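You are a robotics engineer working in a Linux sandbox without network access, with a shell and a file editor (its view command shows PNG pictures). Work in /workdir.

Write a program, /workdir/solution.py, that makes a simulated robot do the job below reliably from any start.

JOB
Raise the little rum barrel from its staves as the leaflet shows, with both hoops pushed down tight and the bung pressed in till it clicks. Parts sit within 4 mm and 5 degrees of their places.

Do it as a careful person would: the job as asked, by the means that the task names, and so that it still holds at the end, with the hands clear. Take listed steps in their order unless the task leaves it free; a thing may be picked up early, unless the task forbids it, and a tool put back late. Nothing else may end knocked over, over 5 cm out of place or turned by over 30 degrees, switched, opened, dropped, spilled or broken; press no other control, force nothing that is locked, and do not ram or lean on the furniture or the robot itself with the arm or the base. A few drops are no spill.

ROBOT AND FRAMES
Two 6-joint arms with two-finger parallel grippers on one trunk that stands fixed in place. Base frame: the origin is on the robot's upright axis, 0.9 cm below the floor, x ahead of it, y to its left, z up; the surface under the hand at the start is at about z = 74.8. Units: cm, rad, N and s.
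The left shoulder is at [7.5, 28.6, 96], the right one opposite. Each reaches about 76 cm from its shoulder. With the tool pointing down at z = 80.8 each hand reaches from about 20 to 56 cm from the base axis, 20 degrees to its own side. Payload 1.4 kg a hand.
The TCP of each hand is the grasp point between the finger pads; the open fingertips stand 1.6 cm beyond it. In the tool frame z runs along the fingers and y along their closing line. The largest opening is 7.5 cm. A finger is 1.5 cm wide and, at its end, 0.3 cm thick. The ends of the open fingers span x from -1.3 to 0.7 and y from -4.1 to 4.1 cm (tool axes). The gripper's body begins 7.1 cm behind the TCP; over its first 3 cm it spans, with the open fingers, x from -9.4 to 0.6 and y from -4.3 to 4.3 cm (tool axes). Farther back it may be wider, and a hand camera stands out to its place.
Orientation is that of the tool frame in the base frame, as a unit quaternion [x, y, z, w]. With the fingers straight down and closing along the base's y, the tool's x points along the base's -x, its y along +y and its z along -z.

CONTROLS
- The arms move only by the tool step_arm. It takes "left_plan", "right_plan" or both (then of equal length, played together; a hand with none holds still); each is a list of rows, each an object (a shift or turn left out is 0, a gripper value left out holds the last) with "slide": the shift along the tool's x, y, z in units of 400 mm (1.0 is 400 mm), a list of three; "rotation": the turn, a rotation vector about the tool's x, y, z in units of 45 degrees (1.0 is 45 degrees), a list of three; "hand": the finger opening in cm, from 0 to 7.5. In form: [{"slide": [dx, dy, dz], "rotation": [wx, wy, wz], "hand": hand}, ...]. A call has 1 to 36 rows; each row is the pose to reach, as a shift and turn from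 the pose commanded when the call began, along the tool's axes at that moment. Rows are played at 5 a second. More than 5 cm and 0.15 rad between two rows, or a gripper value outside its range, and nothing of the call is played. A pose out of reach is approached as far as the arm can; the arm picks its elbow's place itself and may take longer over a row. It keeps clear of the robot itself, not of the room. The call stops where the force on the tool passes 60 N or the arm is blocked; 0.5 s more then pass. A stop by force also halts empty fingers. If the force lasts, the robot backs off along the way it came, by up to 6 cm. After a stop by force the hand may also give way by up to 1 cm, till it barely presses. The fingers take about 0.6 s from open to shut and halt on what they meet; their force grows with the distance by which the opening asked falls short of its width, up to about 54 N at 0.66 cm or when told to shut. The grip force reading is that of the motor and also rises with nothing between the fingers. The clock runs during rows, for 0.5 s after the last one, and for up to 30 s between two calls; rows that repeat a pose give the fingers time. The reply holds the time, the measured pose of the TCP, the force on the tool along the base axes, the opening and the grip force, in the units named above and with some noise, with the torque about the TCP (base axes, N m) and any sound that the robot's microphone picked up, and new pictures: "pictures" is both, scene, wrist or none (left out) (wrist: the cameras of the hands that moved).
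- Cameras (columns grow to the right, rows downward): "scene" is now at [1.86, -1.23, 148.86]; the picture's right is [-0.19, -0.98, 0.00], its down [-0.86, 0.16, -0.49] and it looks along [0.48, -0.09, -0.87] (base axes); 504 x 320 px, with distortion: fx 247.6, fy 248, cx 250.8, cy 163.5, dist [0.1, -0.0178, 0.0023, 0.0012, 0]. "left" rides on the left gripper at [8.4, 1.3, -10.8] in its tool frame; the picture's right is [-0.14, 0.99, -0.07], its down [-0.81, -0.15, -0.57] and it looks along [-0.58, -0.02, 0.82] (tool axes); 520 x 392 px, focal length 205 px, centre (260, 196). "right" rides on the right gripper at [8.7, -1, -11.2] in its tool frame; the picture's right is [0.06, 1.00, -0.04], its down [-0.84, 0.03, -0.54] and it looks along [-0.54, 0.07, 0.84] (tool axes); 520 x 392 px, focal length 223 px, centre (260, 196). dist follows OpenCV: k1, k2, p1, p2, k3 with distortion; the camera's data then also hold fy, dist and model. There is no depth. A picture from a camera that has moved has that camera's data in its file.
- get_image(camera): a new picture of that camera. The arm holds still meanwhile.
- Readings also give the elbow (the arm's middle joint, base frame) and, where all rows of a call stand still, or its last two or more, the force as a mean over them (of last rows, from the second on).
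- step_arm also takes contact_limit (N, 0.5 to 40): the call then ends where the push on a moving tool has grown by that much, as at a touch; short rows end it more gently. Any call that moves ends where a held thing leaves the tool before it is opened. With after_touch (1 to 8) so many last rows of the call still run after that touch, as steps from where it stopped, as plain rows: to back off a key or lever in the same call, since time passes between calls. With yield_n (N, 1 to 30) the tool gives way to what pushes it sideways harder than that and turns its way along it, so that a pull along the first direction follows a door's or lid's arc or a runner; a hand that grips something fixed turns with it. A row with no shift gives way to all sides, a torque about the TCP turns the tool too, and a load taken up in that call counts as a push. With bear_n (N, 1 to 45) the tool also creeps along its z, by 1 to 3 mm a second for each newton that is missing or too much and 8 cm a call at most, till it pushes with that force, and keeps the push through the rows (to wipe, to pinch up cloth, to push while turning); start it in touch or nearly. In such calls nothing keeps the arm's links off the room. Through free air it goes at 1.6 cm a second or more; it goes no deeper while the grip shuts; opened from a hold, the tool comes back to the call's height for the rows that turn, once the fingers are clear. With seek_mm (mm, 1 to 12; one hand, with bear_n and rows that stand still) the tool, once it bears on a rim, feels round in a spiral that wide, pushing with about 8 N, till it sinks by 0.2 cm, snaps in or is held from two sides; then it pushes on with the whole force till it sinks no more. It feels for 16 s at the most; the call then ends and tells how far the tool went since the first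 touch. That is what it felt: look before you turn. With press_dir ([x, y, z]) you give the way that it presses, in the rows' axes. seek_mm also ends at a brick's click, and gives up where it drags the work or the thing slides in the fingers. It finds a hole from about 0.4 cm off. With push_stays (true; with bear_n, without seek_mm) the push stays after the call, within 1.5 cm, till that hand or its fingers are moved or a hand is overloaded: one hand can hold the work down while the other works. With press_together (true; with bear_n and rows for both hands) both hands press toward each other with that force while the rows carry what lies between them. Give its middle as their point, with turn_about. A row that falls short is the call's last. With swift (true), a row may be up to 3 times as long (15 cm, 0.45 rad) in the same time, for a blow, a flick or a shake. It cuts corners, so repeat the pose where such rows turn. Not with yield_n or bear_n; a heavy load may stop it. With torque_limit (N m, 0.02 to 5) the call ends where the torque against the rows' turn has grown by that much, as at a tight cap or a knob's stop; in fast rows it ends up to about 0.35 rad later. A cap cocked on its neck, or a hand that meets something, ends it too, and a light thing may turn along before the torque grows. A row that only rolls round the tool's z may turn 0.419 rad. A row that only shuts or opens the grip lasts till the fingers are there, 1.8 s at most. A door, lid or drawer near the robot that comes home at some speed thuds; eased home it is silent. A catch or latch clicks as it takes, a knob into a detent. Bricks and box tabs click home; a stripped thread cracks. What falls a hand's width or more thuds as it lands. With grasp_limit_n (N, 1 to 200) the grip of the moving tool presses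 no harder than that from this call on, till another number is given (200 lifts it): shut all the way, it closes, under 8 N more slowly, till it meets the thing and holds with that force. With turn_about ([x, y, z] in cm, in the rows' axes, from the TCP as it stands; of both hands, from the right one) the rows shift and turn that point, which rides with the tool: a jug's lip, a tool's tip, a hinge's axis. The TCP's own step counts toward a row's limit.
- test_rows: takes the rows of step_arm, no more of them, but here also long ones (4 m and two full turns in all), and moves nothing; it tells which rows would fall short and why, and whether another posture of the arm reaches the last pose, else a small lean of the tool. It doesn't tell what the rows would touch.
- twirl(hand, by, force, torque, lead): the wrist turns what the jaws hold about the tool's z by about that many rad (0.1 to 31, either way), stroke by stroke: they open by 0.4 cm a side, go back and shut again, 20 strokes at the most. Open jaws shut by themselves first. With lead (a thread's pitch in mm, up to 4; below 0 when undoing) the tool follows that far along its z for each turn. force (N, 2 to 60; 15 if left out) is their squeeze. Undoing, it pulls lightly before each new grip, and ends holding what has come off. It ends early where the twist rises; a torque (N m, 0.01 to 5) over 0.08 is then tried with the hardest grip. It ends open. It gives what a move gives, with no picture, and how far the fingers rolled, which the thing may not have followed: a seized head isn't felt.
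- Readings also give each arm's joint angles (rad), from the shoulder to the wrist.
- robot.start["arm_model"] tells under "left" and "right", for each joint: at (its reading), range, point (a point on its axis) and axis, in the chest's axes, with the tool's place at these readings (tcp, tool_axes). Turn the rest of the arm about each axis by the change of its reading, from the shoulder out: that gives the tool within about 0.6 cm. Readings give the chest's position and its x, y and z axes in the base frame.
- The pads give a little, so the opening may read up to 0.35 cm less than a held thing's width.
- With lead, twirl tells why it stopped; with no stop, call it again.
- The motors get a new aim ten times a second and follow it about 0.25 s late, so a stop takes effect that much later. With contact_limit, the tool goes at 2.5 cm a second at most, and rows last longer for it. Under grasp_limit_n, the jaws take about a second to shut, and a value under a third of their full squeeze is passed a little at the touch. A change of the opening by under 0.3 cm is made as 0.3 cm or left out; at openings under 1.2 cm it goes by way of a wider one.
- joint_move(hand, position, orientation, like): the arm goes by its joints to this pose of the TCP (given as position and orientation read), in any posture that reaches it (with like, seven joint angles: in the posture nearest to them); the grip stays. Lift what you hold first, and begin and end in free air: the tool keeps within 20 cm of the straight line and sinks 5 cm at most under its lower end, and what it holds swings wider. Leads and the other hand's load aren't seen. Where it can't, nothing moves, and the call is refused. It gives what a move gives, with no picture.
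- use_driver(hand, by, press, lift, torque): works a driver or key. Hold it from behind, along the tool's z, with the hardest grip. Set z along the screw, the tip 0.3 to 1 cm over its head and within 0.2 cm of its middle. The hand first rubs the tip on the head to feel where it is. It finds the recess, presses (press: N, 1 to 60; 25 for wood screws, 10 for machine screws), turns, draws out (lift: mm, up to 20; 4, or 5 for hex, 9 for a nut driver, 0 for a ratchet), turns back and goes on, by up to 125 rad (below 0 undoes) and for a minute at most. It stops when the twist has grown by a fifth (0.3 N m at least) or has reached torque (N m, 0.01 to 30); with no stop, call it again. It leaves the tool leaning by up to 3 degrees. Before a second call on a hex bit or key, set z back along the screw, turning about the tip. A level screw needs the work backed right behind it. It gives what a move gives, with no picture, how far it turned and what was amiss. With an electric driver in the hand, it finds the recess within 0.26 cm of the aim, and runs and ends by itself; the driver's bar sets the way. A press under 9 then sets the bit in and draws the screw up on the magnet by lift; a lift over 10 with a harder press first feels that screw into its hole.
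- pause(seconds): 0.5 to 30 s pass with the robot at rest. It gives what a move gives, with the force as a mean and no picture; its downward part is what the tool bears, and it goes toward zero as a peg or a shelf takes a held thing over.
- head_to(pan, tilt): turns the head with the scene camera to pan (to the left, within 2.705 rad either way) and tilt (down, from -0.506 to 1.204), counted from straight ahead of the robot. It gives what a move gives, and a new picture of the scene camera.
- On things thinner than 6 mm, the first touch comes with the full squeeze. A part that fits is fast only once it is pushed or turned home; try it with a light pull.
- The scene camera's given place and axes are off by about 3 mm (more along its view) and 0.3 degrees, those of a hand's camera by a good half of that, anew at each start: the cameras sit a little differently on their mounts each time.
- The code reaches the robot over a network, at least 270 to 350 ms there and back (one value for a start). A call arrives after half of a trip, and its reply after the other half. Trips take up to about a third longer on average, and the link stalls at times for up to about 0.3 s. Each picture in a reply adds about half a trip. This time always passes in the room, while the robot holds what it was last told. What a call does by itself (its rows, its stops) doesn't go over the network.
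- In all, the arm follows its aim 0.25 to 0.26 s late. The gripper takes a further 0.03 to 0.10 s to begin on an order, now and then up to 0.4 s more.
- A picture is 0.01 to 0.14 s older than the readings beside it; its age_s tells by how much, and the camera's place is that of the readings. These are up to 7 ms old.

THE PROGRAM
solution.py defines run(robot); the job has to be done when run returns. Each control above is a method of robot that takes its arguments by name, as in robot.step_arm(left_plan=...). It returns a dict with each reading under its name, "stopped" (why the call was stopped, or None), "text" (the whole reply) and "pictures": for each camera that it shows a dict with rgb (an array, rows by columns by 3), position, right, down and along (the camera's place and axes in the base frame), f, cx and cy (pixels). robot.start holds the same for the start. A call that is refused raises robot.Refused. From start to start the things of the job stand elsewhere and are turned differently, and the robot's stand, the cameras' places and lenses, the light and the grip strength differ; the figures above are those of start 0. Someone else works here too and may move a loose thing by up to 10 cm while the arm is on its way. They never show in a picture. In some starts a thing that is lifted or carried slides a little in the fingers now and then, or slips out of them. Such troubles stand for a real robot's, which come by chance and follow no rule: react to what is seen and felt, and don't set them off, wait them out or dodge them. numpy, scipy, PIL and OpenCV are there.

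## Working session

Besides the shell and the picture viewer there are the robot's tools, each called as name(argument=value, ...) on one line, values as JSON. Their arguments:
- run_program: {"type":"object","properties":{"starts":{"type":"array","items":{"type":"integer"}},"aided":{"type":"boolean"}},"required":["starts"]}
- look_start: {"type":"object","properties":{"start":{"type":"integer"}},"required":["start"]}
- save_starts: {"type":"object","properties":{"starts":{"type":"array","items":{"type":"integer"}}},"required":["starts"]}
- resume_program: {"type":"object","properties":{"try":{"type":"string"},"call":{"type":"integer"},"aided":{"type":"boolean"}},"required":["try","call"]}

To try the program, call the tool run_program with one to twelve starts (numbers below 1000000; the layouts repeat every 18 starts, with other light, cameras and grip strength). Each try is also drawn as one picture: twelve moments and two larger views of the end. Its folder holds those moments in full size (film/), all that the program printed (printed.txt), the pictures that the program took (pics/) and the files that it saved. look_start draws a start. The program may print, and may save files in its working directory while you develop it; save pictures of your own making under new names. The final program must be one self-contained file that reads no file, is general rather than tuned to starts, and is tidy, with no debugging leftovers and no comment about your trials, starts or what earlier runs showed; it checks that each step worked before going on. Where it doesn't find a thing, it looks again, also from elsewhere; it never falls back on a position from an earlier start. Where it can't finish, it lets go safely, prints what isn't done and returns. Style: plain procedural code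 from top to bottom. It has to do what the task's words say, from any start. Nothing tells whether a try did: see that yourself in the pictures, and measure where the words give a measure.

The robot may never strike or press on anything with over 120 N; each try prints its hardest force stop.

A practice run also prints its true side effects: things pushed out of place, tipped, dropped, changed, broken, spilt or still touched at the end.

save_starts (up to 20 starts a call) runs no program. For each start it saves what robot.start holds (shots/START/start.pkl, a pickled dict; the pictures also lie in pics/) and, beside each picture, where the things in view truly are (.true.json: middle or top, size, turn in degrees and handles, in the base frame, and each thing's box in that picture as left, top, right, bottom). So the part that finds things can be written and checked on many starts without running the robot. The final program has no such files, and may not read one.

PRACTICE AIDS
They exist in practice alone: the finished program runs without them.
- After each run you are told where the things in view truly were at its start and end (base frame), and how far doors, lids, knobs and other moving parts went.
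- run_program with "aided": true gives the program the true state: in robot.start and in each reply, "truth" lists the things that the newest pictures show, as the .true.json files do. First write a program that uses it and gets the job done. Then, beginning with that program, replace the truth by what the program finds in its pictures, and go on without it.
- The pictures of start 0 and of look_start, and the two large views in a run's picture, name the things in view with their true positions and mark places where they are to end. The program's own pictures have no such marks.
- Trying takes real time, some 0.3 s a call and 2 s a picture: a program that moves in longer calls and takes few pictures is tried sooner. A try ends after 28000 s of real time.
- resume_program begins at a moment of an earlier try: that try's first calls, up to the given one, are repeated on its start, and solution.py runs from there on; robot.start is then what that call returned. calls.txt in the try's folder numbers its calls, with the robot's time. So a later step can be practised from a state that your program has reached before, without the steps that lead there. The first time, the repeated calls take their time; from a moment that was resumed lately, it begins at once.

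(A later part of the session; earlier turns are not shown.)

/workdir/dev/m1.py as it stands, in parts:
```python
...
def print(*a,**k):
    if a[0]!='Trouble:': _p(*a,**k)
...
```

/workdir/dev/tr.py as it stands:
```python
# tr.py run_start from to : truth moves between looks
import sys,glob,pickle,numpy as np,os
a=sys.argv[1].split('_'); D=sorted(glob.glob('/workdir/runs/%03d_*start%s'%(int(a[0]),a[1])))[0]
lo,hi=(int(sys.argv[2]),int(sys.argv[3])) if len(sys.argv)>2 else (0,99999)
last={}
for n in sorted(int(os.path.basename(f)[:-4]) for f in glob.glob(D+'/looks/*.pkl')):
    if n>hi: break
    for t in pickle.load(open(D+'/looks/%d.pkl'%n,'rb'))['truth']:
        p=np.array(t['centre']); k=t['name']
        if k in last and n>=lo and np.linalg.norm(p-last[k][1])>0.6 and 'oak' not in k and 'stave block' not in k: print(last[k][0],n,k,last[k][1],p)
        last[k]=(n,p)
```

```bash
cd /workdir && cat src/1_geometry.py src/2_shapes.py
```

```text
"""Raises the table barrel: foot, tap stave, oak staves, wide hoop, head, small hoop, bung.

Lengths are in cm and angles in rad. A pose is a 4x4 matrix in the base frame.
"""
import os
import re

os.environ.setdefault("OPENBLAS_NUM_THREADS", "1")

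import cv2
import numpy as np
from scipy.sparse.csgraph import dijkstra
from scipy.ndimage import gaussian_filter, minimum_filter1d
from scipy.spatial import cKDTree
from scipy.spatial.distance import cdist
from scipy.spatial.transform import Rotation

HANDS = ("left", "right")
OTHER = {"left": "right", "right": "left"}
SIDE = {"left": -1.0, "right": 1.0}
EX, EY, EZ = np.eye(3)
EIGHTH = np.pi / 4


# ---------------------------------------------------------------- poses

def pose(turn=np.eye(3), place=(0.0, 0.0, 0.0)):
    turn, place = np.asarray(turn), np.asarray(place)
    T = np.zeros(np.broadcast_shapes(turn.shape[:-2], place.shape[:-1]) + (4, 4))
    T[..., :3, :3] = turn
    T[..., :3, 3] = place
    T[..., 3, 3] = 1
    return T


def shift(x=0.0, y=0.0, z=0.0):
    return pose(place=np.stack(np.broadcast_arrays(x, y, z), -1))


def spin(axis, angle=1.0):
    vector = np.asarray(angle, float)[..., None] * axis
    return pose(Rotation.from_rotvec(vector.reshape(-1, 3)).as_matrix().reshape(vector.shape + (3,)))


def inverse(T):
    turn = np.swapaxes(T[..., :3, :3], -1, -2)
    return pose(turn, -(turn @ T[..., :3, 3:])[..., 0])


def yaw_of(T):
    return np.arctan2(T[1, 0], T[0, 0])


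def apply(T, points):
    return np.asarray(points) @ np.swapaxes(T[..., :3, :3], -1, -2) + (T[:3, 3] if T.ndim == 2 else T[..., None, :3, 3])


def difference(A, B):
    """The turn and the shift, along the base axes, that lead from pose B to pose A."""
    return np.r_[Rotation.from_matrix(A[:3, :3] @ B[:3, :3].T).as_rotvec(), A[:3, 3] - B[:3, 3]]


def nudged(T, change):
    return pose(cv2.Rodrigues(np.array(change[:3], float))[0] @ T[:3, :3], T[:3, 3] + change[3:])


def norm(vectors):
    return np.sqrt(np.einsum("...i,...i", vectors, vectors))


def unit(vectors):
    return vectors / np.maximum(norm(vectors), 1e-9)[..., None]


def dot(a, b):
    return np.einsum("...i,...i", a, b)


def grid(*values):
    return [axis.ravel() for axis in np.meshgrid(*values, indexing="ij")]


# ---------------------------------------------------------------- the arms' kinematics

JOINT_LOW = np.array([-1.3, -1.0, 0.45, -1.536, 0.2, -2.059])
JOINT_HIGH = np.array([1.9, 2.059, 2.8, 1.536, 2.94, 2.059])
UPPER_ARM, FOREARM, ELBOW_BEND, WRIST_LINK = 26.4, 25.224, 0.2402, 7.4
TCP_FROM_WRIST = np.array([4.4, 0.0, 16.63])


def arm_root(hand):
    return np.array([6.0, -30.0 * SIDE[hand], 96.0])


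def arm_frames(hand, q):
    """For joint angles (..., 6): the tool's pose, a point on each joint's axis, and these axes."""
    side = SIDE[hand]
    q = np.moveaxis(np.asarray(q, float), -1, 0)[..., None]
    out = np.cos(q[0]) * EX + side * np.sin(q[0]) * EY
    across = np.cos(q[0]) * EY - side * np.sin(q[0]) * EX

    def along(angle):
        return np.sin(angle) * out + np.cos(angle) * EZ

    root = arm_root(hand) + 0 * out
    shoulder = root + 2 * out
    elbow = shoulder + UPPER_ARM * along(q[1])
    knuckle = elbow + FOREARM * along(q[1] + q[2] - ELBOW_BEND)
    link, hinge = along(q[1] + q[2] + q[3]), along(q[1] + q[2] + q[3] + np.pi / 2)
    wrist = knuckle + WRIST_LINK * link
    z = np.sin(q[4]) * link + side * np.cos(q[4]) * across
    level = np.sin(q[4]) * across - side * np.cos(q[4]) * link
    x = np.cos(q[5]) * hinge + side * np.sin(q[5]) * level
    y = np.cos(q[5]) * level - side * np.sin(q[5]) * hinge
    turn = np.stack([x, y, z], -1)
    return (pose(turn, wrist + turn @ TCP_FROM_WRIST), np.stack([root, shoulder, elbow, knuckle, wrist, wrist], -2),
            np.stack([side * EZ + 0 * out, across, across, across, side * hinge, side * z], -2))


def tool_pose(hand, q):
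    return arm_frames(hand, q)[0]


def joints_for(hand, T):
    """Joint angles for tool poses. A pose out of reach gets angles outside the joints' ranges."""
    side = SIDE[hand]
    wrist = T[..., :3, 3] - T[..., :3, :3] @ TCP_FROM_WRIST - arm_root(hand)
    out = unit(wrist * [1, 1, 0])
    across = np.cross(EZ, out)
    x, z = T[..., :3, 0], T[..., :3, 2]
    pitch = np.arctan2(dot(z, out), z[..., 2]) % (2 * np.pi)
    far = dot(wrist, out) - 2 - WRIST_LINK * np.sin(pitch)
    high = wrist[..., 2] - WRIST_LINK * np.cos(pitch)
    stretch = (far ** 2 + high ** 2 - UPPER_ARM ** 2 - FOREARM ** 2) / (2 * UPPER_ARM * FOREARM)
    bend = np.arccos(np.clip(stretch, -1, 1))
    lift = np.arctan2(far, high) - np.arctan2(FOREARM * np.sin(bend), UPPER_ARM + FOREARM * np.cos(bend))
    hinge = np.cos(pitch)[..., None] * out - np.sin(pitch)[..., None] * EZ
    return np.stack([side * np.arctan2(out[..., 1], out[..., 0]), lift, bend + ELBOW_BEND,
                     pitch - lift - bend - ELBOW_BEND, np.arccos(np.clip(side * dot(z, across), -1, 1)),
                     side * np.arctan2(dot(x, np.cross(z, hinge)), dot(x, hinge))], -1)


def joint_room(q):
    """How far the joints are from their stops. The last of the elbow's way counts less, as it adds little reach."""
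    elbow = q[..., 2] - JOINT_LOW[2]
    return np.minimum(np.minimum(q - JOINT_LOW, JOINT_HIGH - q).min(-1), elbow * (0.25 + 0.6 * abs(elbow)))


def jacobian(hand, q, point):
    _, points, axes = arm_frames(hand, q)
    return np.r_[axes.T, np.cross(axes, point - points).T]


# ---------------------------------------------------------------- shapes of the parts and of the robot

TABLE, OAK, CHAR, STEEL, WALNUT, PINE, FELT, PAPER, BRASS, ROBOT = range(10)


def loft(rings, paint):
    """Quads that join each ring of points to the next, and the paint of each quad."""
    low, high = np.asarray(rings[:-1], float), np.asarray(rings[1:], float)
    quads = np.stack([low, np.roll(low, -1, 1), np.roll(high, -1, 1), high], 2)
    paint = np.asarray(paint)
    return quads.reshape(-1, 4, 3), np.broadcast_to(paint[:, None] if paint.ndim == 1 else paint, quads.shape[:2]).ravel()


def capped(rings):
    rings = np.asarray(rings, float)
    return np.concatenate([0 * rings[:1] + rings[0].mean(0), rings, 0 * rings[:1] + rings[-1].mean(0)])


def lathe(profile, paint, sides=32):
    """A turned body from its (radius, height) outline; with eight sides the radius is that of the flats."""
    angle = (np.arange(sides) + 0.5) * 2 * np.pi / sides
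    grow = 1 / np.cos(np.pi / sides) ** (1 if sides == 8 else 0.75)
    return loft([np.c_[grow * r * np.cos(angle), grow * r * np.sin(angle), z + 0 * angle] for r, z in profile], paint)


def rectangle(x0, x1, y0, y1, z):
    return [(x1, y0, z), (x1, y1, z), (x0, y1, z), (x0, y0, z)]


def block(width, length, height, paint=PINE):
    rings = [rectangle(-width / 2, width / 2, -length / 2, length / 2, z) for z in (-height / 2, height / 2)]
    return loft(capped(rings), paint)


def patch(width, length, z, paint):
    """A slot in a block's top, or the felt under it."""
    rings = [rectangle(-width * share, width * share, -length * share, length * share, z) for share in (0.51, 0.5, 0)]
    return loft(rings[1:], paint) if z > 0 else loft(rings[::-1], [paint, PINE])


def placed(T, part):
    return apply(T, part[0]), part[1]


def spread_over(lengths, step):
    """Even steps along each of these lengths: the length's number and the share of it, for every step."""
    counts = np.maximum(np.round(lengths / step), 1).astype(int)
    which = np.repeat(np.arange(len(counts)), counts)
    return which, (np.arange(len(which)) - (np.cumsum(counts) - counts)[which] + 0.5) / counts[which]


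def solid(parts):
    """A body's faces, with points along its edges and on its skin."""
    quads, paint = (np.concatenate(column) for column in zip(*parts))
    normal = np.cross(quads[:, 2] - quads[:, 0], quads[:, 3] - quads[:, 1])
    real = norm(normal) > 1e-7
    quads, paint, normal = quads[real], paint[real], unit(normal[real])
    start, end = quads.reshape(-1, 3), np.roll(quads, -1, 1).reshape(-1, 3)
    real = np.flatnonzero(norm(end - start) > 0.15)
    twins = real[np.array(sorted(cKDTree((start + end)[real]).query_pairs(1e-6)))]
    start, run = start[twins[:, 0]], (end - start)[twins[:, 0]]
    edge, share = spread_over(norm(run), 0.7)
    faces = twins[edge].T // 4
    strip, up = spread_over(norm(quads[:, 2:].mean(1) - quads[:, :2].mean(1)), 0.45)
    left, right = (quads[strip, a] + up[:, None] * (quads[strip, b] - quads[strip, a]) for a, b in ((0, 3), (1, 2)))
    spot, across = spread_over(norm(right - left), 0.45)
    return {"quads": quads, "paint": paint, "normal": normal, "radius": norm(quads).max(),
            "edge": start[edge] + share[:, None] * run[edge], "edge way": unit(run[edge]), "edge faces": faces,
            "crease": (dot(*normal[faces]) < 0.8) | np.not_equal(*paint[faces]),
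            "skin": left[spot] + across[:, None] * (right - left)[spot], "skin face": strip[spot]}


# A stave's sections: height from its middle, and how far its flat inside and round outside are from the barrel's axis.
STAVE_SECTIONS = np.array([[-7.86, 4.31, 5.5], [-6.67, 4.31, 5.77], [-5.2, 4.75, 6.05], [-3.5, 5.07, 6.31],
                           [-1.8, 5.23, 6.49], [0, 5.27, 6.58], [1.4, 5.21, 6.58], [2.76, 5.08, 6.5], [2.76, 5.08, 6.37],
                           [4.6, 4.73, 6.16], [6.28, 4.21, 5.86], [6.28, 4.55, 5.86], [7.86, 4.55, 5.48]])
STAVE_RADIUS, STAVE_END, STAVE_LEDGE, STAVE_STEP = 6.0, 7.86, 6.28, 2.76
TAP_POINTS = np.array([[1.2, 0, -3.2], [2.05, 0, -3.3], [2.05, 0, -2.5], [2.05, 0, -1.6], [3.0, 0, -3.25], [3.6, 0, -3.9]])
GROOVE_HEIGHT, BAND_HEIGHT = 2.15, 4.92
BLOCK_SLOTS = (-8.25, -2.75, 2.75, 8.25)
HOOPS = {"wide hoop": (6.55, 6.27, 1.76), "small hoop": (6.07, 5.69, 1.48)}   # lower radius, upper radius, height


def stave():
    """Its middle is at the origin; x points out of the barrel and z up it."""
    angle = np.linspace(-EIGHTH / 2, EIGHTH / 2, 5)
    rings = [np.c_[np.r_[outside * np.cos(angle), inside, inside] - STAVE_RADIUS,
                   np.r_[outside * np.sin(angle), inside * np.tan(angle[[-1, 0]])], [z] * 7]
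             for z, inside, outside in STAVE_SECTIONS]
    paint = np.full((len(rings) + 1, 7), OAK)
    paint[2:-3, 5] = CHAR
    return loft(capped(rings), paint)


def hoop(lower, upper, height):
    return lathe([(lower, 0), (upper, height), (upper - 0.17, height), (lower - 0.17, 0), (lower, 0)], STEEL)


SHAPES = {
    "oak stave": solid([stave()]),
    "tap stave": solid([stave(), placed(shift(1.7, 0, -3.2), block(2.8, 0.8, 0.8, BRASS)),
                        placed(shift(2.05, 0, -2.5), block(1.1, 1.3, 2.7, BRASS)),
                        placed(shift(3.45, 0, -3.7), block(1.2, 0.8, 1.7, BRASS))]),
    "foot": solid([lathe([(0, 0), (8.2, 0), (8.2, 1.77), (7.82, GROOVE_HEIGHT), (5.72, GROOVE_HEIGHT), (6.29, BAND_HEIGHT),
                          (6.1, BAND_HEIGHT), (5.55, GROOVE_HEIGHT), (4.2, GROOVE_HEIGHT)],
                         [WALNUT] * 4 + [STEEL] * 3 + [WALNUT]),
                   lathe([(4.23, GROOVE_HEIGHT), (4.23, 3.33), (0, 3.33)], OAK, 8)]),
    "wide hoop": solid([hoop(*HOOPS["wide hoop"])]),
    "small hoop": solid([hoop(*HOOPS["small hoop"])]),
    "head": solid([lathe([(1, 0), (4.49, 0), (4.48, 0.78), (1, 0.78)], OAK, 8),
                   lathe([(1.56, 0.78), (1.56, 2.23), (0.77, 2.23), (0.77, 0)], [OAK, OAK, CHAR], 16)]),
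    "bung": solid([lathe([(0, 0), (0.62, 0), (0.62, 1.3), (1.26, 1.3), (1.26, 2.6), (1.06, 2.8), (0, 2.8)], WALNUT, 16)]),
    "stave block": solid([block(7.45, 21.9, 2.98), patch(6.7, 21.2, -1.5, FELT)]
                         + [placed(shift(0, y), patch(4.8, 1.5, 1.5, WALNUT)) for y in BLOCK_SLOTS]),
    "bung block": solid([block(5.87, 5.87, 2.04), patch(5.15, 5.15, -1.03, FELT)]),
    "leaflet": solid([loft(capped([rectangle(0.72 * z, 0.72 * z + 0.5, -20, 20, z) for z in np.linspace(0, 25, 6)]), PAPER)])}
WEIGHTS = {"oak stave": 0.5, "tap stave": 0.6, "foot": 4.5, "wide hoop": 0.7, "small hoop": 0.55, "head": 0.4, "bung": 0.1}      # N

FINGER_SECTIONS = np.array([[-6.4, -6.0, 0.9, 2.4], [-4.6, -4.7, 0.8, 2.15], [-1.3, -2.6, 0.7, 0.7],
                            [0.0, -1.75, 0.7, 0.45], [1.6, -0.6, 0.55, 0.2]])   # z, back x, front x, thickness
FINGERTIP = 1.6


def gripper_shape(opening):
    """The gripper, a little oversize, as it hides things in pictures."""
    half, slack = opening / 2, 0.3
    wide = max(half + 2.4, 4.4) + slack
    parts = [loft(capped([rectangle(-7.7, -1.1, -3.3, 3.3, z) for z in (-21, -9)]), ROBOT),
             loft(capped([rectangle(-9.7, 0.9, -4.7, 4.7, z) for z in (-10.3, -7)]), ROBOT),
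             loft(capped([rectangle(-9.7, 1.2, -wide, wide, z) for z in (-7.7, -6)]), ROBOT)]
    for side in (-1, 1):
        rings = [rectangle(back - slack, front + slack, *sorted([side * (half - slack), side * (half + thick + slack)]),
                           z + slack * (z > 1)) for z, back, front, thick in FINGER_SECTIONS]
        parts.append(loft(capped(rings), ROBOT))
    return solid(parts)


def finger_balls():
    balls = []
    for z, count in ((1.45, 3), (0.9, 3), (0.3, 4), (-0.4, 4), (-1.2, 4), (-2.1, 4), (-3.2, 3), (-4.4, 3), (-5.8, 3)):
        back, front, thick = (np.interp(z, FINGER_SECTIONS[:, 0], column) for column in FINGER_SECTIONS.T[1:])
        radius = max(thick / 2, 0.15)
        balls += [(x, radius, z, radius) for x in np.linspace(back + radius, front - radius, count)]
    return np.array(balls + [(-8.2, 1.2, -6.9, 1.2)])


FINGER_BALLS = finger_balls()
PALM_BALLS = np.array([(x, y, -8.3, 2.0) for x in (-7.7, -4.4, -1.1) for y in (-2.9, 0, 2.9)]
                      + [(-4.4, 0, -12, 3.2), (-4.4, 0, -16.6, 3.6), (2.5, 0, -10.6, 1.2), (5.2, 0, -11.3, 1.2),
                         (9.0, 0, -12.0, 3.0)])


def arm_balls(hand, q, opening):
    """Centres (..., n, 3) and radii of balls that cover the arm; those of the fingers come first."""
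    T, points, axes = arm_frames(hand, q)
    finger = FINGER_BALLS + [0, opening / 2, 0, 0]
    tool = np.concatenate([finger, finger * [1, -1, 1, 1], PALM_BALLS])
    shoulder, elbow, knuckle, wrist = (points[..., k, :] for k in (1, 2, 3, 4))
    ahead = -SIDE[hand] * axes[..., 4, :]
    links = [(wrist + 6.5 * ahead, 4.2), ((wrist + knuckle) / 2 + 4 * ahead, 4.0), (knuckle, 4.8), (elbow, 6.5)]
    links += [(elbow + share * (knuckle - elbow), 4.5) for share in (0.2, 0.4, 0.6, 0.8)]
    links += [(shoulder + share * (elbow - shoulder), 4.0) for share in (0.55, 0.75)]
    return (np.concatenate([apply(T, tool[:, :3]), np.stack([centre for centre, _ in links], -2)], -2),
            np.r_[tool[:, 3], [radius for _, radius in links]])
```

```bash
cd /workdir && cat dev/st.sh dev/hooks.py dev/r1.py build.sh; sh dev/st.sh 041_start58 | cut -c1-200 | head -150
```

```text
# st.sh run_start from to: condensed story
awk -v a=${2:-0} -v b=${3:-99999} '$1>=a && $1<=b' /workdir/runs/$1/log.txt | grep -E 'TROUBLE|step |shove|site|set down|slide|take |stock|wiggle|pass ' | sed -E "s/real .*//; s/ costs \[[^]]*\]//; s/ [0-9]+ \['attempt', / [/; s/', '/ /g; s/ +/ /g; s/pass (left|right) \[[^]]*\]/pass \1/; s/leaf:0 //; s/oak :/o/g" | cut -c1-${4:-170}


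# ---- development hooks
import pickle, time, sys, traceback, glob
DEV = dict(n=0, t0=time.time(), log=None, truth=[], clock=0)
np.set_printoptions(precision=2, suppress=True, linewidth=200)
def say(*a):
    if DEV['log'] is None: DEV['log'] = open('log.txt', 'w', buffering=1) if DEV.get('live') else sys.stdout
    print(DEV['n'], *[('%.2f' % x if isinstance(x, (float, np.floating)) else np.array(x) if isinstance(x, list) and x and isinstance(x[0], (float, np.floating)) else x) for x in a], file=DEV['log'])
class Counting:
    def __init__(self, robot): self._r = robot
    def __getattr__(self, k):
        v = getattr(self._r, k)
        if k in ('start', 'Refused'): return v
        def call(**kw):
            r = v(**kw)
            DEV['n'] += 1
            DEV['clock'] = r.get('clock', DEV['clock'])
            if r.get('pictures') and r.get('truth'): DEV['truth'] = r['truth']
            return r
        return call
def dev_reply(w, hand, reply):
    arm = w['arms'][hand]
    extra = [l for l in reply['text'].split('\n') if l.strip() and not l.startswith(('left_', 'right_', 'left joints', 'right joints', 'chest', 'head', 'clock'))]
    extra = [l for l in extra if 'played' not in l or reply['stopped']]
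    err = 1000 * (arm['read'] - arm['aim']) if 'aim' in arm else np.zeros(6)
    if DEV.get('live'):
        with open('moves.pkl', 'ab') as f: pickle.dump(dict(n=DEV['n'], hand=hand, cmd=DEV.get('cmd'), aim=arm.get('aim'), read=arm['read'], F=reply[hand + '_wrist_force'], M=reply[hand + '_ft_torque'], held=arm['held'] and arm['held']['kind'], grip=arm.get('grip'), stopped=reply['stopped']), f)
    say('     .', hand[0], tool(w, hand)[:3, 3], 'op', arm['opening'], 'F', np.round(reply[hand + '_wrist_force']).astype(int), 'e', np.round(err).astype(int), *extra)
def dev_overlay(w, view, sc=2):
    things = [t for t in known(w) if t['kind'] != 'leaflet' and in_sight(view, t, 60)]
    im = cv2.resize(view['rgb'][..., ::-1], None, fx=sc, fy=sc, interpolation=cv2.INTER_CUBIC); F = faces_in_view(w, view, things)
    for t in things:
        m = edge_matches(w, view, F, t, 2)
        if m:
            ok = (m['quality'] * (abs(m['offset']) < 1)).max(1) > .15
            for p, o in zip(m['spots'], ok): cv2.circle(im, tuple(np.round(((p + .5) * sc - .5) * 4).astype(int)), 4, (0, 255, 0) if o else (255, 0, 255), -1, cv2.LINE_8, 2)
    return im
def dev_look(w, views):
    if DEV.get('live'):
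        os.makedirs('looks', exist_ok=True)
        pickle.dump(dict(size=w['size'], table=w['table'], inside=w['inside'].astype(np.float16), things=w['things'], arms=w['arms'], truth=DEV['truth'], doubt=w['doubt'].astype(np.float32),
                         views=[{k: v[k] for k in ('hand', 'f', 'centre', 'T', 'read', 'way', 'terms', 'call')} for v in views]), open('looks/%d.pkl' % DEV['n'], 'wb'))
    eye = views[0]['T'][:3, 3]
    near = sorted([t for t in known(w) if t.get('shown', 0) > 20], key=lambda t: norm(t['T'][:3, 3] - eye) - 99 * bool(holder(w, t)) - 10 * (t['kind'] == 'foot'))[:5]
    say('    look', ''.join(v['hand'][0] for v in views), ' '.join('%s%s %d/%d' % ('*' * bool(holder(w, t)), t['kind'][:4], 100 * t['support'], t['shown']) for t in near))
def snap(w, tag):
    say('SNAP', tag, 'real %d s, clock %d, cpu %d, size %.3f' % (time.time() - DEV['t0'], DEV['clock'], time.process_time(), w['size']))
    if DEV.get('live'): pickle.dump({k: v for k, v in w.items() if k not in ('robot', 'grips')}, open('snap%d.pkl' % DEV['n'], 'wb'))
def dev_world(robot, resume=None):
    DEV['live'] = True
    robot = Counting(robot)
    if resume:
        w = pickle.load(open(glob.glob('/workdir/runs/%s*/snap%d.pkl' % resume)[0], 'rb')); w['robot'] = robot; DEV['n'] = resume[1]
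    else: w = new_world(robot)
    w['dbg'] = []; w['grips'] = {}
    w.setdefault('gathered', 0); w.setdefault('clicked', False)
    for a in w['arms'].values(): a.setdefault('trim', np.zeros(3))
    for t in w['things']: t.setdefault('missed', []); t.setdefault('ends', 0); t.setdefault('tap', np.array([5.0 * (t['kind'] == 'tap stave'), 0]))
    if not resume: pickle.dump((robot.start, robot.start.get('truth')), open('start.pkl', 'wb'))
    return w
TOP = GROOVE_HEIGHT + 2 * STAVE_END
def rel(w, kind):
    T = inverse(the(w, 'foot')['T']) @ the(w, kind)['T']
    say('REL', kind, T[:3, 3], 'z/size %.2f' % (T[2, 3] / w['size']), 'tilt', np.degrees(T[:2, 2]), 'sup %.2f' % the(w, kind)['support'])
def leans(w):
    F = the(w, 'foot')['T']
    say('LEANS', np.array([np.degrees(difference(inverse(F @ stave_seat(w, t['seat'])) @ t['T'], pose())[:2]) for t in sorted([t for t in w['things'] if t['kind'] in STAVES and t['seat'] is not None], key=lambda t: t['seat'])]).T.round(1).tolist())
RESUME = None
MOST_TROUBLES = 7
def run(robot):
    w = dev_world(robot, RESUME)
    try:
        if not RESUME: get_bearings(w)
        build(w)
        say('LEFT', [s[0] for s in steps_left(w)])
        if not steps_left(w):
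            for hand in HANDS: attempt(w, withdraw, hand)
        snap(w, 'end')
    except Exception:
        say(traceback.format_exc())
#!/bin/sh
# build.sh [final] [extra dev file]
cd /workdir
if [ "$1" = final ]; then cat src/*.py | grep -v '# DEV' > solution.py
else cat src/*.py dev/hooks.py $1 > solution.py; fi
python3 -m py_compile solution.py
38 stock foot:89 stav:84 stav:85 head:95 o95 o96 o94 o93 o88 o84 tap :83 o88 bung:96 wide:76 smal:84 bung:94
38 SNAP step foot 
38 site [43.84 11.29] []
38 take oak stave [60.94 5.08 74.34] left grip [-1.33 0. 5.39] [ 0.88 -0. -0.48] 6.54
48 pass left [0.16 0. 0.96] [-0.97 -0. 0.25]
55 TROUBLE out of the right arm's reach ['ready_foot gather_parts move_part set_down fetch pass_on steer glide']
55 SNAP step foot 
60 pass left [ 0.21 0. -1.83] [-1. 0. 0.]
77 set down oak stave [ 40.12 -34.9 75.53]
91 site [43.87 11.29] []
113 SNAP step stave 1 
116 take tap stave [26.79 27.65 75.75] left grip [ 0.33 -0.14 -4.98] [-0.98 0.2 0. ] 6.54
133 pass left [-0.07 0.11 0.87] [-0.01 -0.98 0.2 ]
154 pass right [-1.01 -0.45 6.39] [ 0.2 0.28 -0.94]
225 SNAP step stave 2 
230 take oak stave [ 40.28 -34.88 75.48] right grip [ 0.21 0. -1.83] [-1. 0. 0.] 6.54
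242 pass right [-1.01 -0.45 6.39] [ 0.2 0.28 -0.94]
313 SNAP step stave 3 
318 take oak stave [ 55.09 -16.99 74.33] right grip [-1.26 0. -4.92] [1. 0. 0.] 6.54
328 pass right [-1.01 -0.45 6.39] [ 0.2 0.28 -0.94]
395 SNAP step stave 4 
400 take oak stave [33.45 33.41 74.56] left grip [-1.05 0. 4.44] [1. 0. 0.] 6.54
410 pass left [-0.35 -0.11 -3.74] [0.03 0.98 0.2 ]
434 pass right [-1.03 0.32 6.48] [ 0.21 -0.04 -0.98]
506 SNAP step stave 5 
511 take oak stave [ 25.88 -10.17 74.36] left grip [-1.25 0. 4.5 ] [1. 0. 0.] 6.54
524 pass left [-0.35 -0.11 -3.74] [0.03 0.98 0.2 ]
541 pass right [-1.01 0.45 6.39] [ 0.2 -0.28 -0.94]
612 SNAP step stave 6 
617 take oak stave [47.24 37.09 74.34] left grip [-1.25 0. 4.5 ] [1. 0. 0.] 6.54
629 pass left [-0.35 -0.11 -3.74] [0.03 0.98 0.2 ]
653 pass right [-1.01 0.45 6.39] [ 0.2 -0.28 -0.94]
713 SNAP step stave 7 
718 take oak stave [58.03 32.53 74.31] left grip [-1.45 0.22 -4.29] [ 0.95 -0.19 -0.25] 6.54
728 TROUBLE the oak stave slipped out of the left hand ['raise_stave bring fetch pick_up take lift glide follow play_rows check_hold']
728 SNAP step stave 7 
790 stock foot:89 stav:81 stav:88 head:95 o91 o94 o74 o86 o63 o85 tap :82 o79 bung:91 wide:80 smal:82 bung:91
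790 take oak stave [59.86 33.3 74.36] left grip [-1.41 0. -4.54] [1. 0. 0.] 6.54
804 pass left [-0.07 -0.11 -0.45] [-0. 0.98 0.2 ]
822 pass right [-1.01 0.45 6.39] [ 0.2 -0.28 -0.94]
891 wiggle 1.04
894 wiggle 0.45
902 SNAP step stave 8 
907 take oak stave [64.2 -9.37 74.36] right grip [-3.96 -0.4 7.77] [ 0.39 0.25 -0.89] 7.40
920 pass right [-0.16 0.11 -2.15] [ 0.01 -0.98 0.2 ]
941 pass left [-1.03 -0.32 6.48] [ 0.21 0.04 -0.98]
960 pass right [-0.35 0.11 -3.74] [ 0.03 -0.98 0.2 ]
979 pass left [-1.04 -0.17 6.54] [ 0.2 -0.2 -0.96]
1004 pass right [-0.35 0.11 -3.74] [ 0.03 -0.98 0.2 ]
1024 pass left [-1.02 0.39 6.44] [ 0.21 -0.16 -0.97]
1043 TROUBLE no hand can bring the oak stave to its place ['raise_stave bring fetch']
1043 SNAP step stave 8 
1048 pass right [ 0.09 0. -3.25] [-1. 0. 0.]
1068 pass left [-0.97 0.6 6.2 ] [ 0.17 -0.6 -0.78]
1149 SNAP step wide hoop 
1155 take wide hoop [47.28 55.47 73.77] left grip [-0.45 -5.74 2.24] [ 0.28 -0.15 -0.95] 2.10
1343 SNAP step head 
1348 take head [28.71 9.41 73.9 ] left grip [-0. 0.45 2.46] [ 0. -0.28 -0.96] 4.92
1403 SNAP step small hoop 
1407 take small hoop [ 64.01 -28.97 73.74] right grip [-2.05 -4.8 1.83] [ 0.61 -0.35 -0.71] 2.10
1546 TROUBLE the small hoop would not go down ['fit_hoop']
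1546 SNAP step small hoop 
1551 take small hoop [43.72 11.05 90.1 ] left grip [ 4.74 -2.04 2. ] [-0.05 -0.52 -0.85] 2.10
1923 TROUBLE the small hoop would not go down ['fit_hoop']
1923 SNAP step small hoop 
1967 stock foot:85 stav:83 stav:84 head:70 o43 oLOST o68 o44 o45 o55 tap :67 o55 bung:94 wide:81 smal:77 bung:93
1967 SNAP step stave 7 
2026 stock foot:88 stav:84 stav:87 head:85 o61 o81 o73 o72 o68 o70 tap :59 o77 bung:93 wide:83 smal:82 bung:93
2026 SNAP step stave 2 
2026 TROUBLE maximum recursion depth exceeded ['raise_stave bring fetch <genexpr> free_up set_down fetch <genexpr> free_up <genexpr> free_up set_down fetch <genexpr> free
2026 SNAP step stave 2 
2026 TROUBLE maximum recursion depth exceeded ['raise_stave bring fetch <genexpr> free_up set_down fetch <genexpr> free_up <genexpr> free_up set_down fetch <genexpr> free
2026 SNAP step stave 2 
2066 stock foot:86 stav:85 stav:89 head:81 o51 o73 o77 o67 o57 o75 tap :64 o73 bung:92 wide:85 smal:86 bung:92
2066 TROUBLE maximum recursion depth exceeded ['raise_stave bring fetch <genexpr> free_up set_down fetch <genexpr> free_up <genexpr> free_up set_down fetch <genexpr> free
2066 SNAP step stave 2 
2066 TROUBLE maximum recursion depth exceeded ['raise_stave bring fetch <genexpr> free_up set_down fetch <genexpr> free_up <genexpr> free_up set_down fetch <genexpr> free
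2066 SNAP step stave 2 
2107 stock foot:88 stav:76 stav:90 head:84 o51 o69 o78 o58 o56 o75 tap :62 o78 bung:93 wide:81 smal:79 bung:93
2107 TROUBLE maximum recursion depth exceeded ['raise_stave bring fetch <genexpr> free_up set_down fetch <genexpr> free_up <genexpr> free_up set_down fetch <genexpr> free
2107 SNAP step stave 2 
2107 TROUBLE maximum recursion depth exceeded ['raise_stave bring fetch <genexpr> free_up set_down fetch <genexpr> free_up <genexpr> free_up set_down fetch <genexpr> free
2107 SNAP step stave 2 
2147 stock foot:86 stav:83 stav:87 head:85 o49 o81 o73 o53 o56 o77 tap :59 o63 bung:90 wide:83 smal:80 bung:92
2147 TROUBLE maximum recursion depth exceeded ['raise_stave bring fetch <genexpr> free_up set_down fetch <genexpr> free_up <genexpr> free_up set_down fetch <genexpr> free
2147 SNAP step stave 2 
2147 TROUBLE maximum recursion depth exceeded ['raise_stave bring fetch <genexpr> free_up set_down fetch <genexpr> free_up <genexpr> free_up set_down fetch <genexpr> free
```

```bash
cd /workdir && awk '$1>=1403 && $1<=1925' runs/041_start58/log.txt | grep -E 'off seat|press|TROUBLE|SNAP|take |tip' | awk '{ if ($2=="tip") {last=$0; next} if (last) {print last; last=""} print}' | cut -c1-140 | uniq -f1 | head -120; python3 dev/tr.py 41_58 1400 1930 | head -40
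```

```text
1403   off seat head 0.00 [-0.13 -0.09] [-0.42 -0.09] 0.82
1403 SNAP step small hoop real 3147 s, clock 2423, cpu 148, size 0.941
1407   off seat small hoop -15.85 [-2.22 44.92] [-0.31  0.05] 0.00
1407 take small hoop [ 64.01 -28.97  73.74] right costs [inf 8.4] grip [-2.05 -4.8   1.83] [ 0.61 -0.35 -0.71] 2.10
1419 SNAP held real 3175 s, clock 2458, cpu 150, size 0.941
1426 SNAP over real 3195 s, clock 2475, cpu 150, size 0.941
1449   off seat small hoop 1.22 [-0.04  0.05] [-0.11  0.08] 0.87
1451 SNAP laid on real 3240 s, clock 2496, cpu 152, size 0.941
1451   off seat small hoop 1.22 [-0.01 -0.01] [ 0.01 -0.07] 0.86
1451 press small hoop left [-0.59 -0.8  -0.  ] [ 0.12 -0.09 -0.99] 0.00
1474   tip 25 5.33 0.02
1476   off seat small hoop 1.24 [ 0.02 -0.09] [ 0.06 -0.06] 0.90
1478   off seat small hoop 0.64 [0.28 0.14] [7.48 4.23] 0.85
1478 SNAP pressed real 3312 s, clock 2546, cpu 154, size 0.941
1478   off seat small hoop 0.64 [0.28 0.14] [7.48 4.23] 0.85
1478 press small hoop left [0.39 0.92 0.  ] [ 0.14 -0.06 -0.99] 0.00
1508   tip 25 4.75 1.44
1510   off seat small hoop 0.71 [0.35 0.15] [7.94 4.58] 0.79
1512   off seat small hoop 0.67 [0.22 0.16] [6.97 4.16] 0.83
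1512 SNAP pressed real 3397 s, clock 2605, cpu 156, size 0.941
1512   off seat small hoop 0.67 [0.22 0.16] [6.97 4.16] 0.83
1512 press small hoop left [ 0.39  0.92 -0.  ] [ 0.14 -0.06 -0.99] 0.00
1542   tip 25 4.71 1.52
1544   off seat small hoop 0.68 [0.2  0.11] [6.8  4.31] 0.82
1546   off seat small hoop 0.67 [0.17 0.19] [6.62 4.43] 0.84
1546 SNAP pressed real 3476 s, clock 2658, cpu 158, size 0.941
1546   off seat small hoop 0.67 [0.17 0.19] [6.62 4.43] 0.84
1546 TROUBLE the small hoop would not go down 2 ['attempt', 'fit_hoop']
1546 SNAP step small hoop real 3476 s, clock 2658, cpu 158, size 0.941
1551   off seat small hoop 0.67 [0.17 0.19] [6.62 4.43] 0.84
1551 take small hoop [43.72 11.05 90.1 ] left costs [3.5 4.1] grip [ 4.74 -2.04  2.  ] [-0.05 -0.52 -0.85] 2.10
1561 SNAP held real 3511 s, clock 2693, cpu 159, size 0.941
1567 SNAP over real 3544 s, clock 2704, cpu 160, size 0.941
1587   off seat small hoop 1.14 [-0.25  0.08] [ 0.64 -0.21] 0.73
1589 SNAP laid on real 3593 s, clock 2722, cpu 162, size 0.941
1589   off seat small hoop 0.98 [-0.16 -0.07] [ 0.54 -2.9 ] 0.75
1589 press small hoop left [ 0.14 -0.99 -0.  ] [ 0.29  0.04 -0.96] 0.00
1614   tip 25 5.05 1.07
1616   off seat small hoop 0.92 [-0.19 -0.17] [ 0.38 -3.44] 0.73
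1618   off seat small hoop 0.80 [-0.16 -0.16] [-1.44 -1.19] 0.74
1618 SNAP pressed real 3696 s, clock 2773, cpu 164, size 0.941
1618   off seat small hoop 0.80 [-0.16 -0.16] [-1.44 -1.19] 0.74
1618 press small hoop left [-0.78 -0.63 -0.  ] [ 0.09 -0.11 -0.99] 0.00
1646   tip 25 5.51 0.67
1648   off seat small hoop 0.75 [-0.21 -0.23] [-1.41 -1.53] 0.66
1650   off seat small hoop 0.70 [-0.1  -0.24] [-0.49 -4.4 ] 0.63
1650 SNAP pressed real 3821 s, clock 2825, cpu 166, size 0.941
1650   off seat small hoop 0.70 [-0.1  -0.24] [-0.49 -4.4 ] 0.63
1650 press small hoop left [ 0.14 -0.99 -0.01] [ 0.3   0.05 -0.95] 0.00
1681   tip 25 5.02 1.04
1683   off seat small hoop 0.65 [-0.25 -0.33] [-0.59 -4.32] 0.76
1685   off seat small hoop 0.60 [-0.29 -0.28] [-2.31 -1.74] 0.73
1685 SNAP pressed real 3946 s, clock 2879, cpu 168, size 0.941
1685   off seat small hoop 0.60 [-0.29 -0.28] [-2.31 -1.74] 0.73
1685 press small hoop left [-0.59 -0.8  -0.01] [ 0.13 -0.08 -0.99] 0.00
1713   tip 25 4.99 1.01
1715   off seat small hoop 0.65 [-0.29 -0.22] [-2.28 -1.92] 0.69
1717   off seat small hoop 0.65 [-0.3  -0.25] [-1.22 -3.17] 0.72
1717 SNAP pressed real 4056 s, clock 2931, cpu 170, size 0.941
1717   off seat small hoop 0.65 [-0.3  -0.25] [-1.22 -3.17] 0.72
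1717 press small hoop left [-0.11 -0.99 -0.01] [ 0.16 -0.01 -0.99] 0.00
1748   tip 38 5.06 0.81
1750   off seat small hoop 0.68 [-0.31 -0.25] [-1.13 -2.9 ] 0.67
1752   off seat small hoop 0.65 [-0.33 -0.24] [-2.58 -1.56] 0.69
1752 SNAP pressed real 4202 s, clock 2989, cpu 172, size 0.941
1752   off seat small hoop 0.65 [-0.33 -0.24] [-2.58 -1.56] 0.69
1752 press small hoop left [-0.78 -0.62 -0.01] [ 0.1  -0.11 -0.99] 0.00
1782   tip 38 5.64 0.60
1784   off seat small hoop 0.60 [-0.3  -0.23] [-1.95 -1.89] 0.65
1786   off seat small hoop 0.67 [-0.23 -0.4 ] [ 1.94 -5.09] 0.74
1786 SNAP pressed real 4328 s, clock 3043, cpu 174, size 0.941
1786   off seat small hoop 0.67 [-0.23 -0.4 ] [ 1.94 -5.09] 0.74
1786 press small hoop left [0.93 0.38 0.01] [ 0.12 -0.27 -0.96] 0.00
1817   tip 38 5.60 -0.19
1819   off seat small hoop 0.71 [-0.2  -0.39] [ 2.4  -5.06] 0.79
1821   off seat small hoop 0.47 [-0.33 -0.05] [-5.43 -2.98] 0.75
1821 SNAP pressed real 4455 s, clock 3103, cpu 177, size 0.941
1821   off seat small hoop 0.47 [-0.33 -0.05] [-5.43 -2.98] 0.75
1821 press small hoop left [-0.6 -0.8 -0. ] [ 0.12 -0.09 -0.99] 0.00
1851   tip 38 5.29 0.66
1853   off seat small hoop 0.48 [-0.37 -0.04] [-5.92 -3.32] 0.62
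1855   off seat small hoop 0.21 [-0.39 -0.37] [-1.68 -5.3 ] 0.66
1855 SNAP pressed real 4589 s, clock 3161, cpu 179, size 0.940
1855   off seat small hoop 0.21 [-0.39 -0.37] [-1.68 -5.3 ] 0.66
1855 press small hoop left [-0.12 -0.99 -0.  ] [ 0.15 -0.02 -0.99] 0.00
1885   tip 38 4.27 2.47
1887   off seat small hoop 0.32 [-0.32 -0.39] [-1.69 -5.15] 0.68
1889   off seat small hoop 0.33 [-0.3  -0.44] [-1.81 -4.71] 0.73
1889 SNAP pressed real 4718 s, clock 3217, cpu 182, size 0.940
1889   off seat small hoop 0.33 [-0.3  -0.44] [-1.81 -4.71] 0.73
1889 press small hoop left [-0.12 -0.99 -0.  ] [ 0.15 -0.02 -0.99] 0.00
1919   tip 38 4.33 2.48
1921   off seat small hoop 0.35 [-0.3  -0.43] [-1.97 -4.6 ] 0.70
1923   off seat small hoop 0.26 [-0.24 -0.43] [-2.52 -5.33] 0.69
1923 SNAP pressed real 4848 s, clock 3273, cpu 184, size 0.940
1923   off seat small hoop 0.26 [-0.24 -0.43] [-2.52 -5.33] 0.69
1923 TROUBLE the small hoop would not go down 2 ['attempt', 'fit_hoop']
1923 SNAP step small hoop real 4848 s, clock 3273, cpu 184, size 0.940
1416 1419 small hoop [ 63.8 -28.9  74.6] [ 63.6 -28.8  80. ]
1419 1426 small hoop [ 63.6 -28.8  80. ] [43.7 10.9 94.4]
1426 1429 small hoop [43.7 10.9 94.4] [43.6 11.2 92.5]
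1466 1478 small hoop [43.7 11.4 91.5] [43.5 10.9 90.9]
1558 1561 tap stave [37.7  8.7 83.5] [37.3  8.8 88.3]
1558 1561 wide hoop [43.9 11.3 87. ] [43.5 11.3 91.6]
1558 1561 small hoop [43.7 10.9 90.9] [43.4 11.  95.7]
1561 1567 tap stave [37.3  8.8 88.3] [37.2  8.8 87.3]
1561 1567 wide hoop [43.5 11.3 91.6] [43.6 11.7 89.9]
1561 1567 small hoop [43.4 11.  95.7] [43.6 11.8 94. ]
1567 1570 tap stave [37.2  8.8 87.3] [37.6  8.1 86.2]
1567 1570 wide hoop [43.6 11.7 89.9] [43.7 11.3 89.3]
1567 1570 small hoop [43.6 11.8 94. ] [43.7 11.5 92.8]
1570 1573 small hoop [43.7 11.5 92.8] [43.7 11.4 91.8]
1772 1786 tap stave [37.9  8.7 85.5] [37.6  8.8 83.5]
1806 1821 small hoop [43.6 11.8 91. ] [44.2 11.5 90.7]
```

```bash
cd /workdir && cat dev/lk.py | head -40; python3 dev/lk.py 41_58 3 1.0 1451l 1451r 1478l 1478r 1512l 1512r
```

```text
# lk.py run cols scale call[l|r][:x0,y0,x1,y1] ...
exec(open('/workdir/dev/ld.py').read())
def load_look(D,n):
    d=pickle.load(open(f'{D}/looks/{n}.pkl','rb')); w=dict(d,dice=np.random.default_rng(0),dbg=[]); w['doubt']=w['doubt'].astype(float); V=[]; w['inside']=d['inside'].astype(np.float32) if 'inside' in d else pickle.load(open(glob.glob(D+'/snap*')[0],'rb'))['inside']
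    for v in d['views']:
        calls=[int(l.split()[0]) for l in open(D+'/calls.txt') if 'get_image' in l]; F=sorted(glob.glob(D+'/pics/*.png'),key=lambda f:int(f.split('/')[-1].split('_')[0]))
        rgb=cv2.imread(F[calls.index(v['call']-int(os.environ.get('K',0)))-len(calls)])[...,::-1]
        V.append(new_view(w,v['hand'],dict(rgb=rgb,f=v['f'],cx=v['centre'][0]+.5,cy=v['centre'][1]+.5))|v)
    return w,V
def rundir(s): 
    a=s.split('_'); return sorted(glob.glob('/workdir/runs/%03d_*%s'%(int(a[0]),'start'+a[1] if len(a)>1 else '')))[0]
if __name__=='__main__':
    D=rundir(sys.argv[1]); ims=[]; sc=float(sys.argv[3])
    for a in sys.argv[4:]:
        a,_,crop=a.partition(':'); n=int(a.rstrip('lr-')); w,V=load_look(D,n)
        for v in V:
            if a.rstrip('-')[-1] in 'lr' and v['hand'][0]!=a.rstrip('-')[-1]: continue
            im=dev_overlay(w,v,sc) if a[-1]!='-' else cv2.resize(v['rgb'][...,::-1],None,fx=sc,fy=sc,interpolation=cv2.INTER_CUBIC)
            if crop: c=[int(sc*int(x)) for x in crop.split(',')]; im=im[c[1]:c[3],c[0]:c[2]].copy()
            cv2.putText(im,str(n)+v['hand'][0],(3,14),0,.5,(0,255,255)); ims.append(im)
    sheet(ims,int(sys.argv[2]))
```

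View /workdir/pics/m.png

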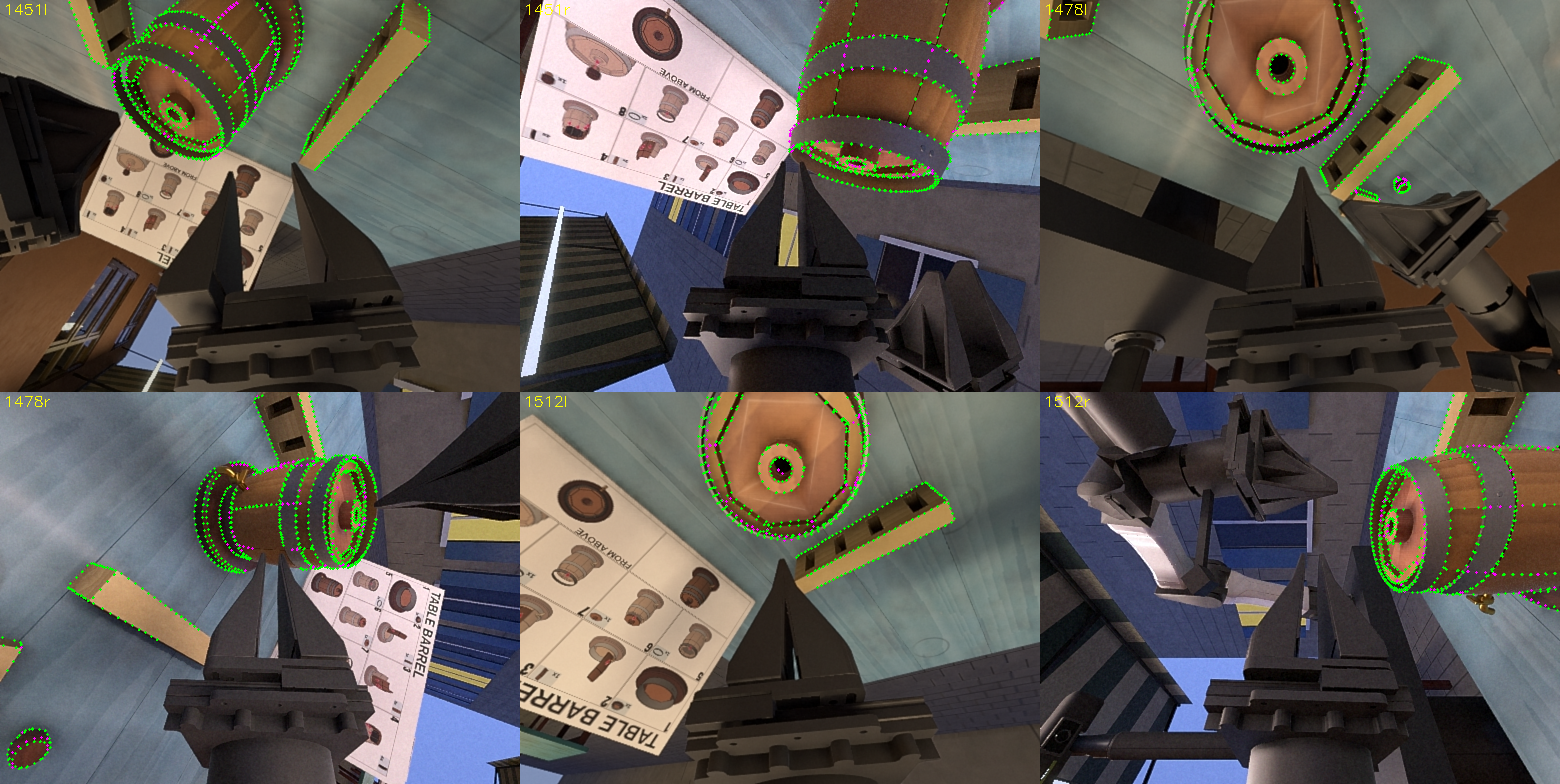

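```bash
cd /workdir && cat > dev/hs.py <<'EOF'
# hs.py kind runs...: for each try, the states of a hoop after laying on and after each press
import sys,re,glob,numpy as np
kind=sys.argv[1]
for run in sys.argv[2:]:
  for D in sorted(glob.glob('/workdir/runs/%s*'%run)):
    try: L=open(D+'/log.txt').read().split('\n')
    except: continue
    out=[];last=None;tip='';size=''
    for l in L:
        if 'off seat '+kind in l: last=[float(x) for x in re.findall(r'-?\d+\.\d*',l.split(kind)[1])]; cur=True
        elif 'off seat' in l: last=None
        if ' tip ' in l: tip=l.split()[2]+'N/'+l.split()[4]
        if last and ('SNAP laid on' in l or 'SNAP pressed' in l):
            size=l.split()[-1]; sz=size
            out.append(('L' if 'laid' in l else tip+'>')+'%.2f@%.0f'%(last[0],np.hypot(*last[3:5])))
        if last and 'TROUBLE' in l: out.append('TROUBLE')
    if out: print(D.split('/')[-1][1:],size,' '.join(out))
EOF
python3 dev/hs.py "small hoop" 038 039 040 041 | cut -c1-220; echo;  python3 dev/hs.py "wide hoop" 039 040 041 | cut -c1-220
```

```text
39_start24 1.021 L1.09@0 13N/-1.70>1.04@1 25N/-0.70>-0.08@1 TROUBLE 25N/0.56>0.31@19 25N/-1.12>0.23@17 25N/0.35>0.19@18 25N/0.58>0.18@16 38N/-1.67>0.19@16 38N/0.17>0.21@16 38N/0.36>0.20@16 38N/-1.64>0.21@16 38N/0.17>0.20
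39_start27 0.985 TROUBLE L1.22@0 25N/-1.02>0.85@1 25N/-1.03>-0.02@1 25N/-0.90>-0.06@0
40_start42 1.021 L1.11@0 25N/-0.10>0.28@6 25N/-0.00>-0.05@0 25N/-0.33>-0.07@1
40_start43 0.954 L1.15@0 25N/-0.26>0.65@8 25N/0.09>0.05@2 25N/0.11>-0.11@1
40_start47 0.994 L1.11@0 25N/-0.33>0.34@7 25N/0.04>-0.06@2 25N/-0.10>-0.09@2
40_start49 0.980 L1.19@0 25N/0.05>0.18@4 25N/-0.07>-0.21@3 25N/0.02>-0.24@3
41_start55 1.053 L1.23@0 25N/-0.68>0.34@7 25N/-0.36>-0.03@1 25N/-0.20>-0.09@1
41_start57 0.994 L1.00@0 25N/-0.10>0.27@4 25N/-0.63>-0.11@1 25N/-0.22>-0.19@1
41_start58 0.940 L1.22@0 25N/0.02>0.64@9 25N/1.44>0.67@8 25N/1.52>0.67@8 TROUBLE L1.14@1 25N/1.07>0.80@2 25N/0.67>0.70@4 25N/1.04>0.60@3 25N/1.01>0.65@3 38N/0.81>0.65@3 38N/0.60>0.67@5 38N/-0.19>0.47@6 38N/0.66>0.21@6 38
41_start59 1.047 L1.26@0 25N/-0.26>0.42@6 25N/-0.31>0.21@5 25N/-0.53>-0.02@3
41_start62 0.967 L1.06@0 25N/0.14>0.31@5 25N/-0.22>-0.13@3 25N/0.00>-0.12@1
41_start63 0.986 L1.10@1 25N/0.03>0.43@5 25N/-0.11>-0.02@1 25N/-0.47>-0.07@1
41_start69 0.992 L1.28@1 25N/-0.09>0.03@1 25N/-0.03>-0.00@0 25N/-0.17>-0.14@1
41_start70 0.993 TROUBLE L1.22@1 25N/-0.07>0.01@1 25N/-0.04>-0.22@4 25N/-0.29>-0.07@0
41_start71 1.087 L1.25@0 25N/-0.25>0.31@5 25N/-0.27>-0.11@1 25N/-0.30>-0.12@1

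39_start24 1.022 TROUBLE TROUBLE L4.31@1 25N/-1.00>0.85@5 25N/-1.05>0.04@1 25N/-1.22>-0.05@0
39_start27 0.985 L4.19@0 25N/2.38>1.32@8 25N/2.38>1.38@9 25N/-1.08>1.28@8 25N/2.18>1.24@11 38N/1.60>1.15@11 38N/-1.87>1.14@11 38N/1.56>1.15@11 38N/1.59>1.15@11 32N/-1.89>1.19@11 38N/-1.79>1.17@12 TROUBLE 25N/-1.11>0.06@0
39_start28 0.995 L4.45@0 25N/2.61>3.31@2 25N/2.37>2.83@5 25N/-1.15>2.78@5 25N/2.61>1.87@15 38N/1.85>1.77@15 38N/1.89>1.77@14 38N/1.93>1.77@15 38N/1.89>1.77@15 38N/1.90>1.75@15 38N/1.93>1.74@15 TROUBLE 25N/2.49>1.75@15 25
39_start29 0.993 L4.54@1 25N/-0.77>1.52@5 25N/-1.11>0.13@4 25N/-0.88>-0.13@1
40_start42 1.021 L4.77@0 25N/3.09>1.58@9 25N/-0.43>-0.52@4 TROUBLE 25N/0.01>-0.03@0 25N/-0.30>-0.08@0 TROUBLE 25N/-0.03>-0.12@1 25N/-0.02>-0.08@0 25N/-0.09>-0.03@1
40_start43 0.954 L4.11@0 25N/-0.28>0.87@9 25N/-0.16>0.01@0 25N/-0.03>-0.07@1
40_start47 0.994 L4.50@0 25N/0.54>2.15@15 25N/3.43>1.81@13 25N/3.25>1.75@14 25N/3.12>1.64@14 38N/3.36>1.67@14 38N/0.03>0.13@1
40_start49 0.980 L4.42@0 25N/-0.30>0.77@8 25N/3.30>1.01@7 25N/0.01>0.21@2 25N/0.02>0.10@3 38N/-0.18>0.04@1
41_start55 1.053 TROUBLE TROUBLE TROUBLE L4.72@1 25N/-0.50>0.70@6 25N/-0.65>0.46@3 25N/-0.47>0.03@0
41_start57 0.994 L4.48@0 25N/2.78>1.94@4 25N/-0.88>0.18@5 25N/-0.21>0.13@1
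41_start58 0.941 L4.40@0 25N/-0.29>0.90@10 25N/3.31>1.09@11 25N/3.25>1.20@11 25N/0.06>0.17@2 38N/-0.19>-0.01@1
41_start59 1.047 L4.99@0 TROUBLE 25N/0.33>1.41@16 25N/3.23>1.75@12 25N/3.24>1.53@13 25N/0.23>0.21@1
41_start62 0.967 L4.30@0 25N/2.88>1.08@4 25N/-0.13>-0.08@1 TROUBLE 25N/-0.38>-0.01@1 25N/-0.49>0.14@2 25N/-0.01>0.04@1
41_start63 0.986 L4.81@0 25N/3.26>1.41@12 25N/3.13>1.99@8 13N/-3.23>1.52@9 9N/-1.79>1.16@8 38N/-0.26>0.53@5 38N/-0.06>-0.02@1
41_start69 0.992 L4.27@0 25N/-0.34>0.42@4 25N/-0.21>-0.04@0 25N/0.14>-0.11@1
41_start70 0.993 L4.68@1 25N/3.22>1.54@6 9N/-1.54>1.37@8 9N/-2.18>1.33@11 25N/-0.43>0.10@1
41_start71 1.087 L4.88@1 25N/0.17>0.98@11 9N/-1.08>1.64@13 25N/3.50>1.55@13 25N/3.41>1.53@13 38N/2.99>1.40@13 38N/-0.68>0.17@3 38N/-0.30>0.16@1 38N/-0.68>-0.07@1
```

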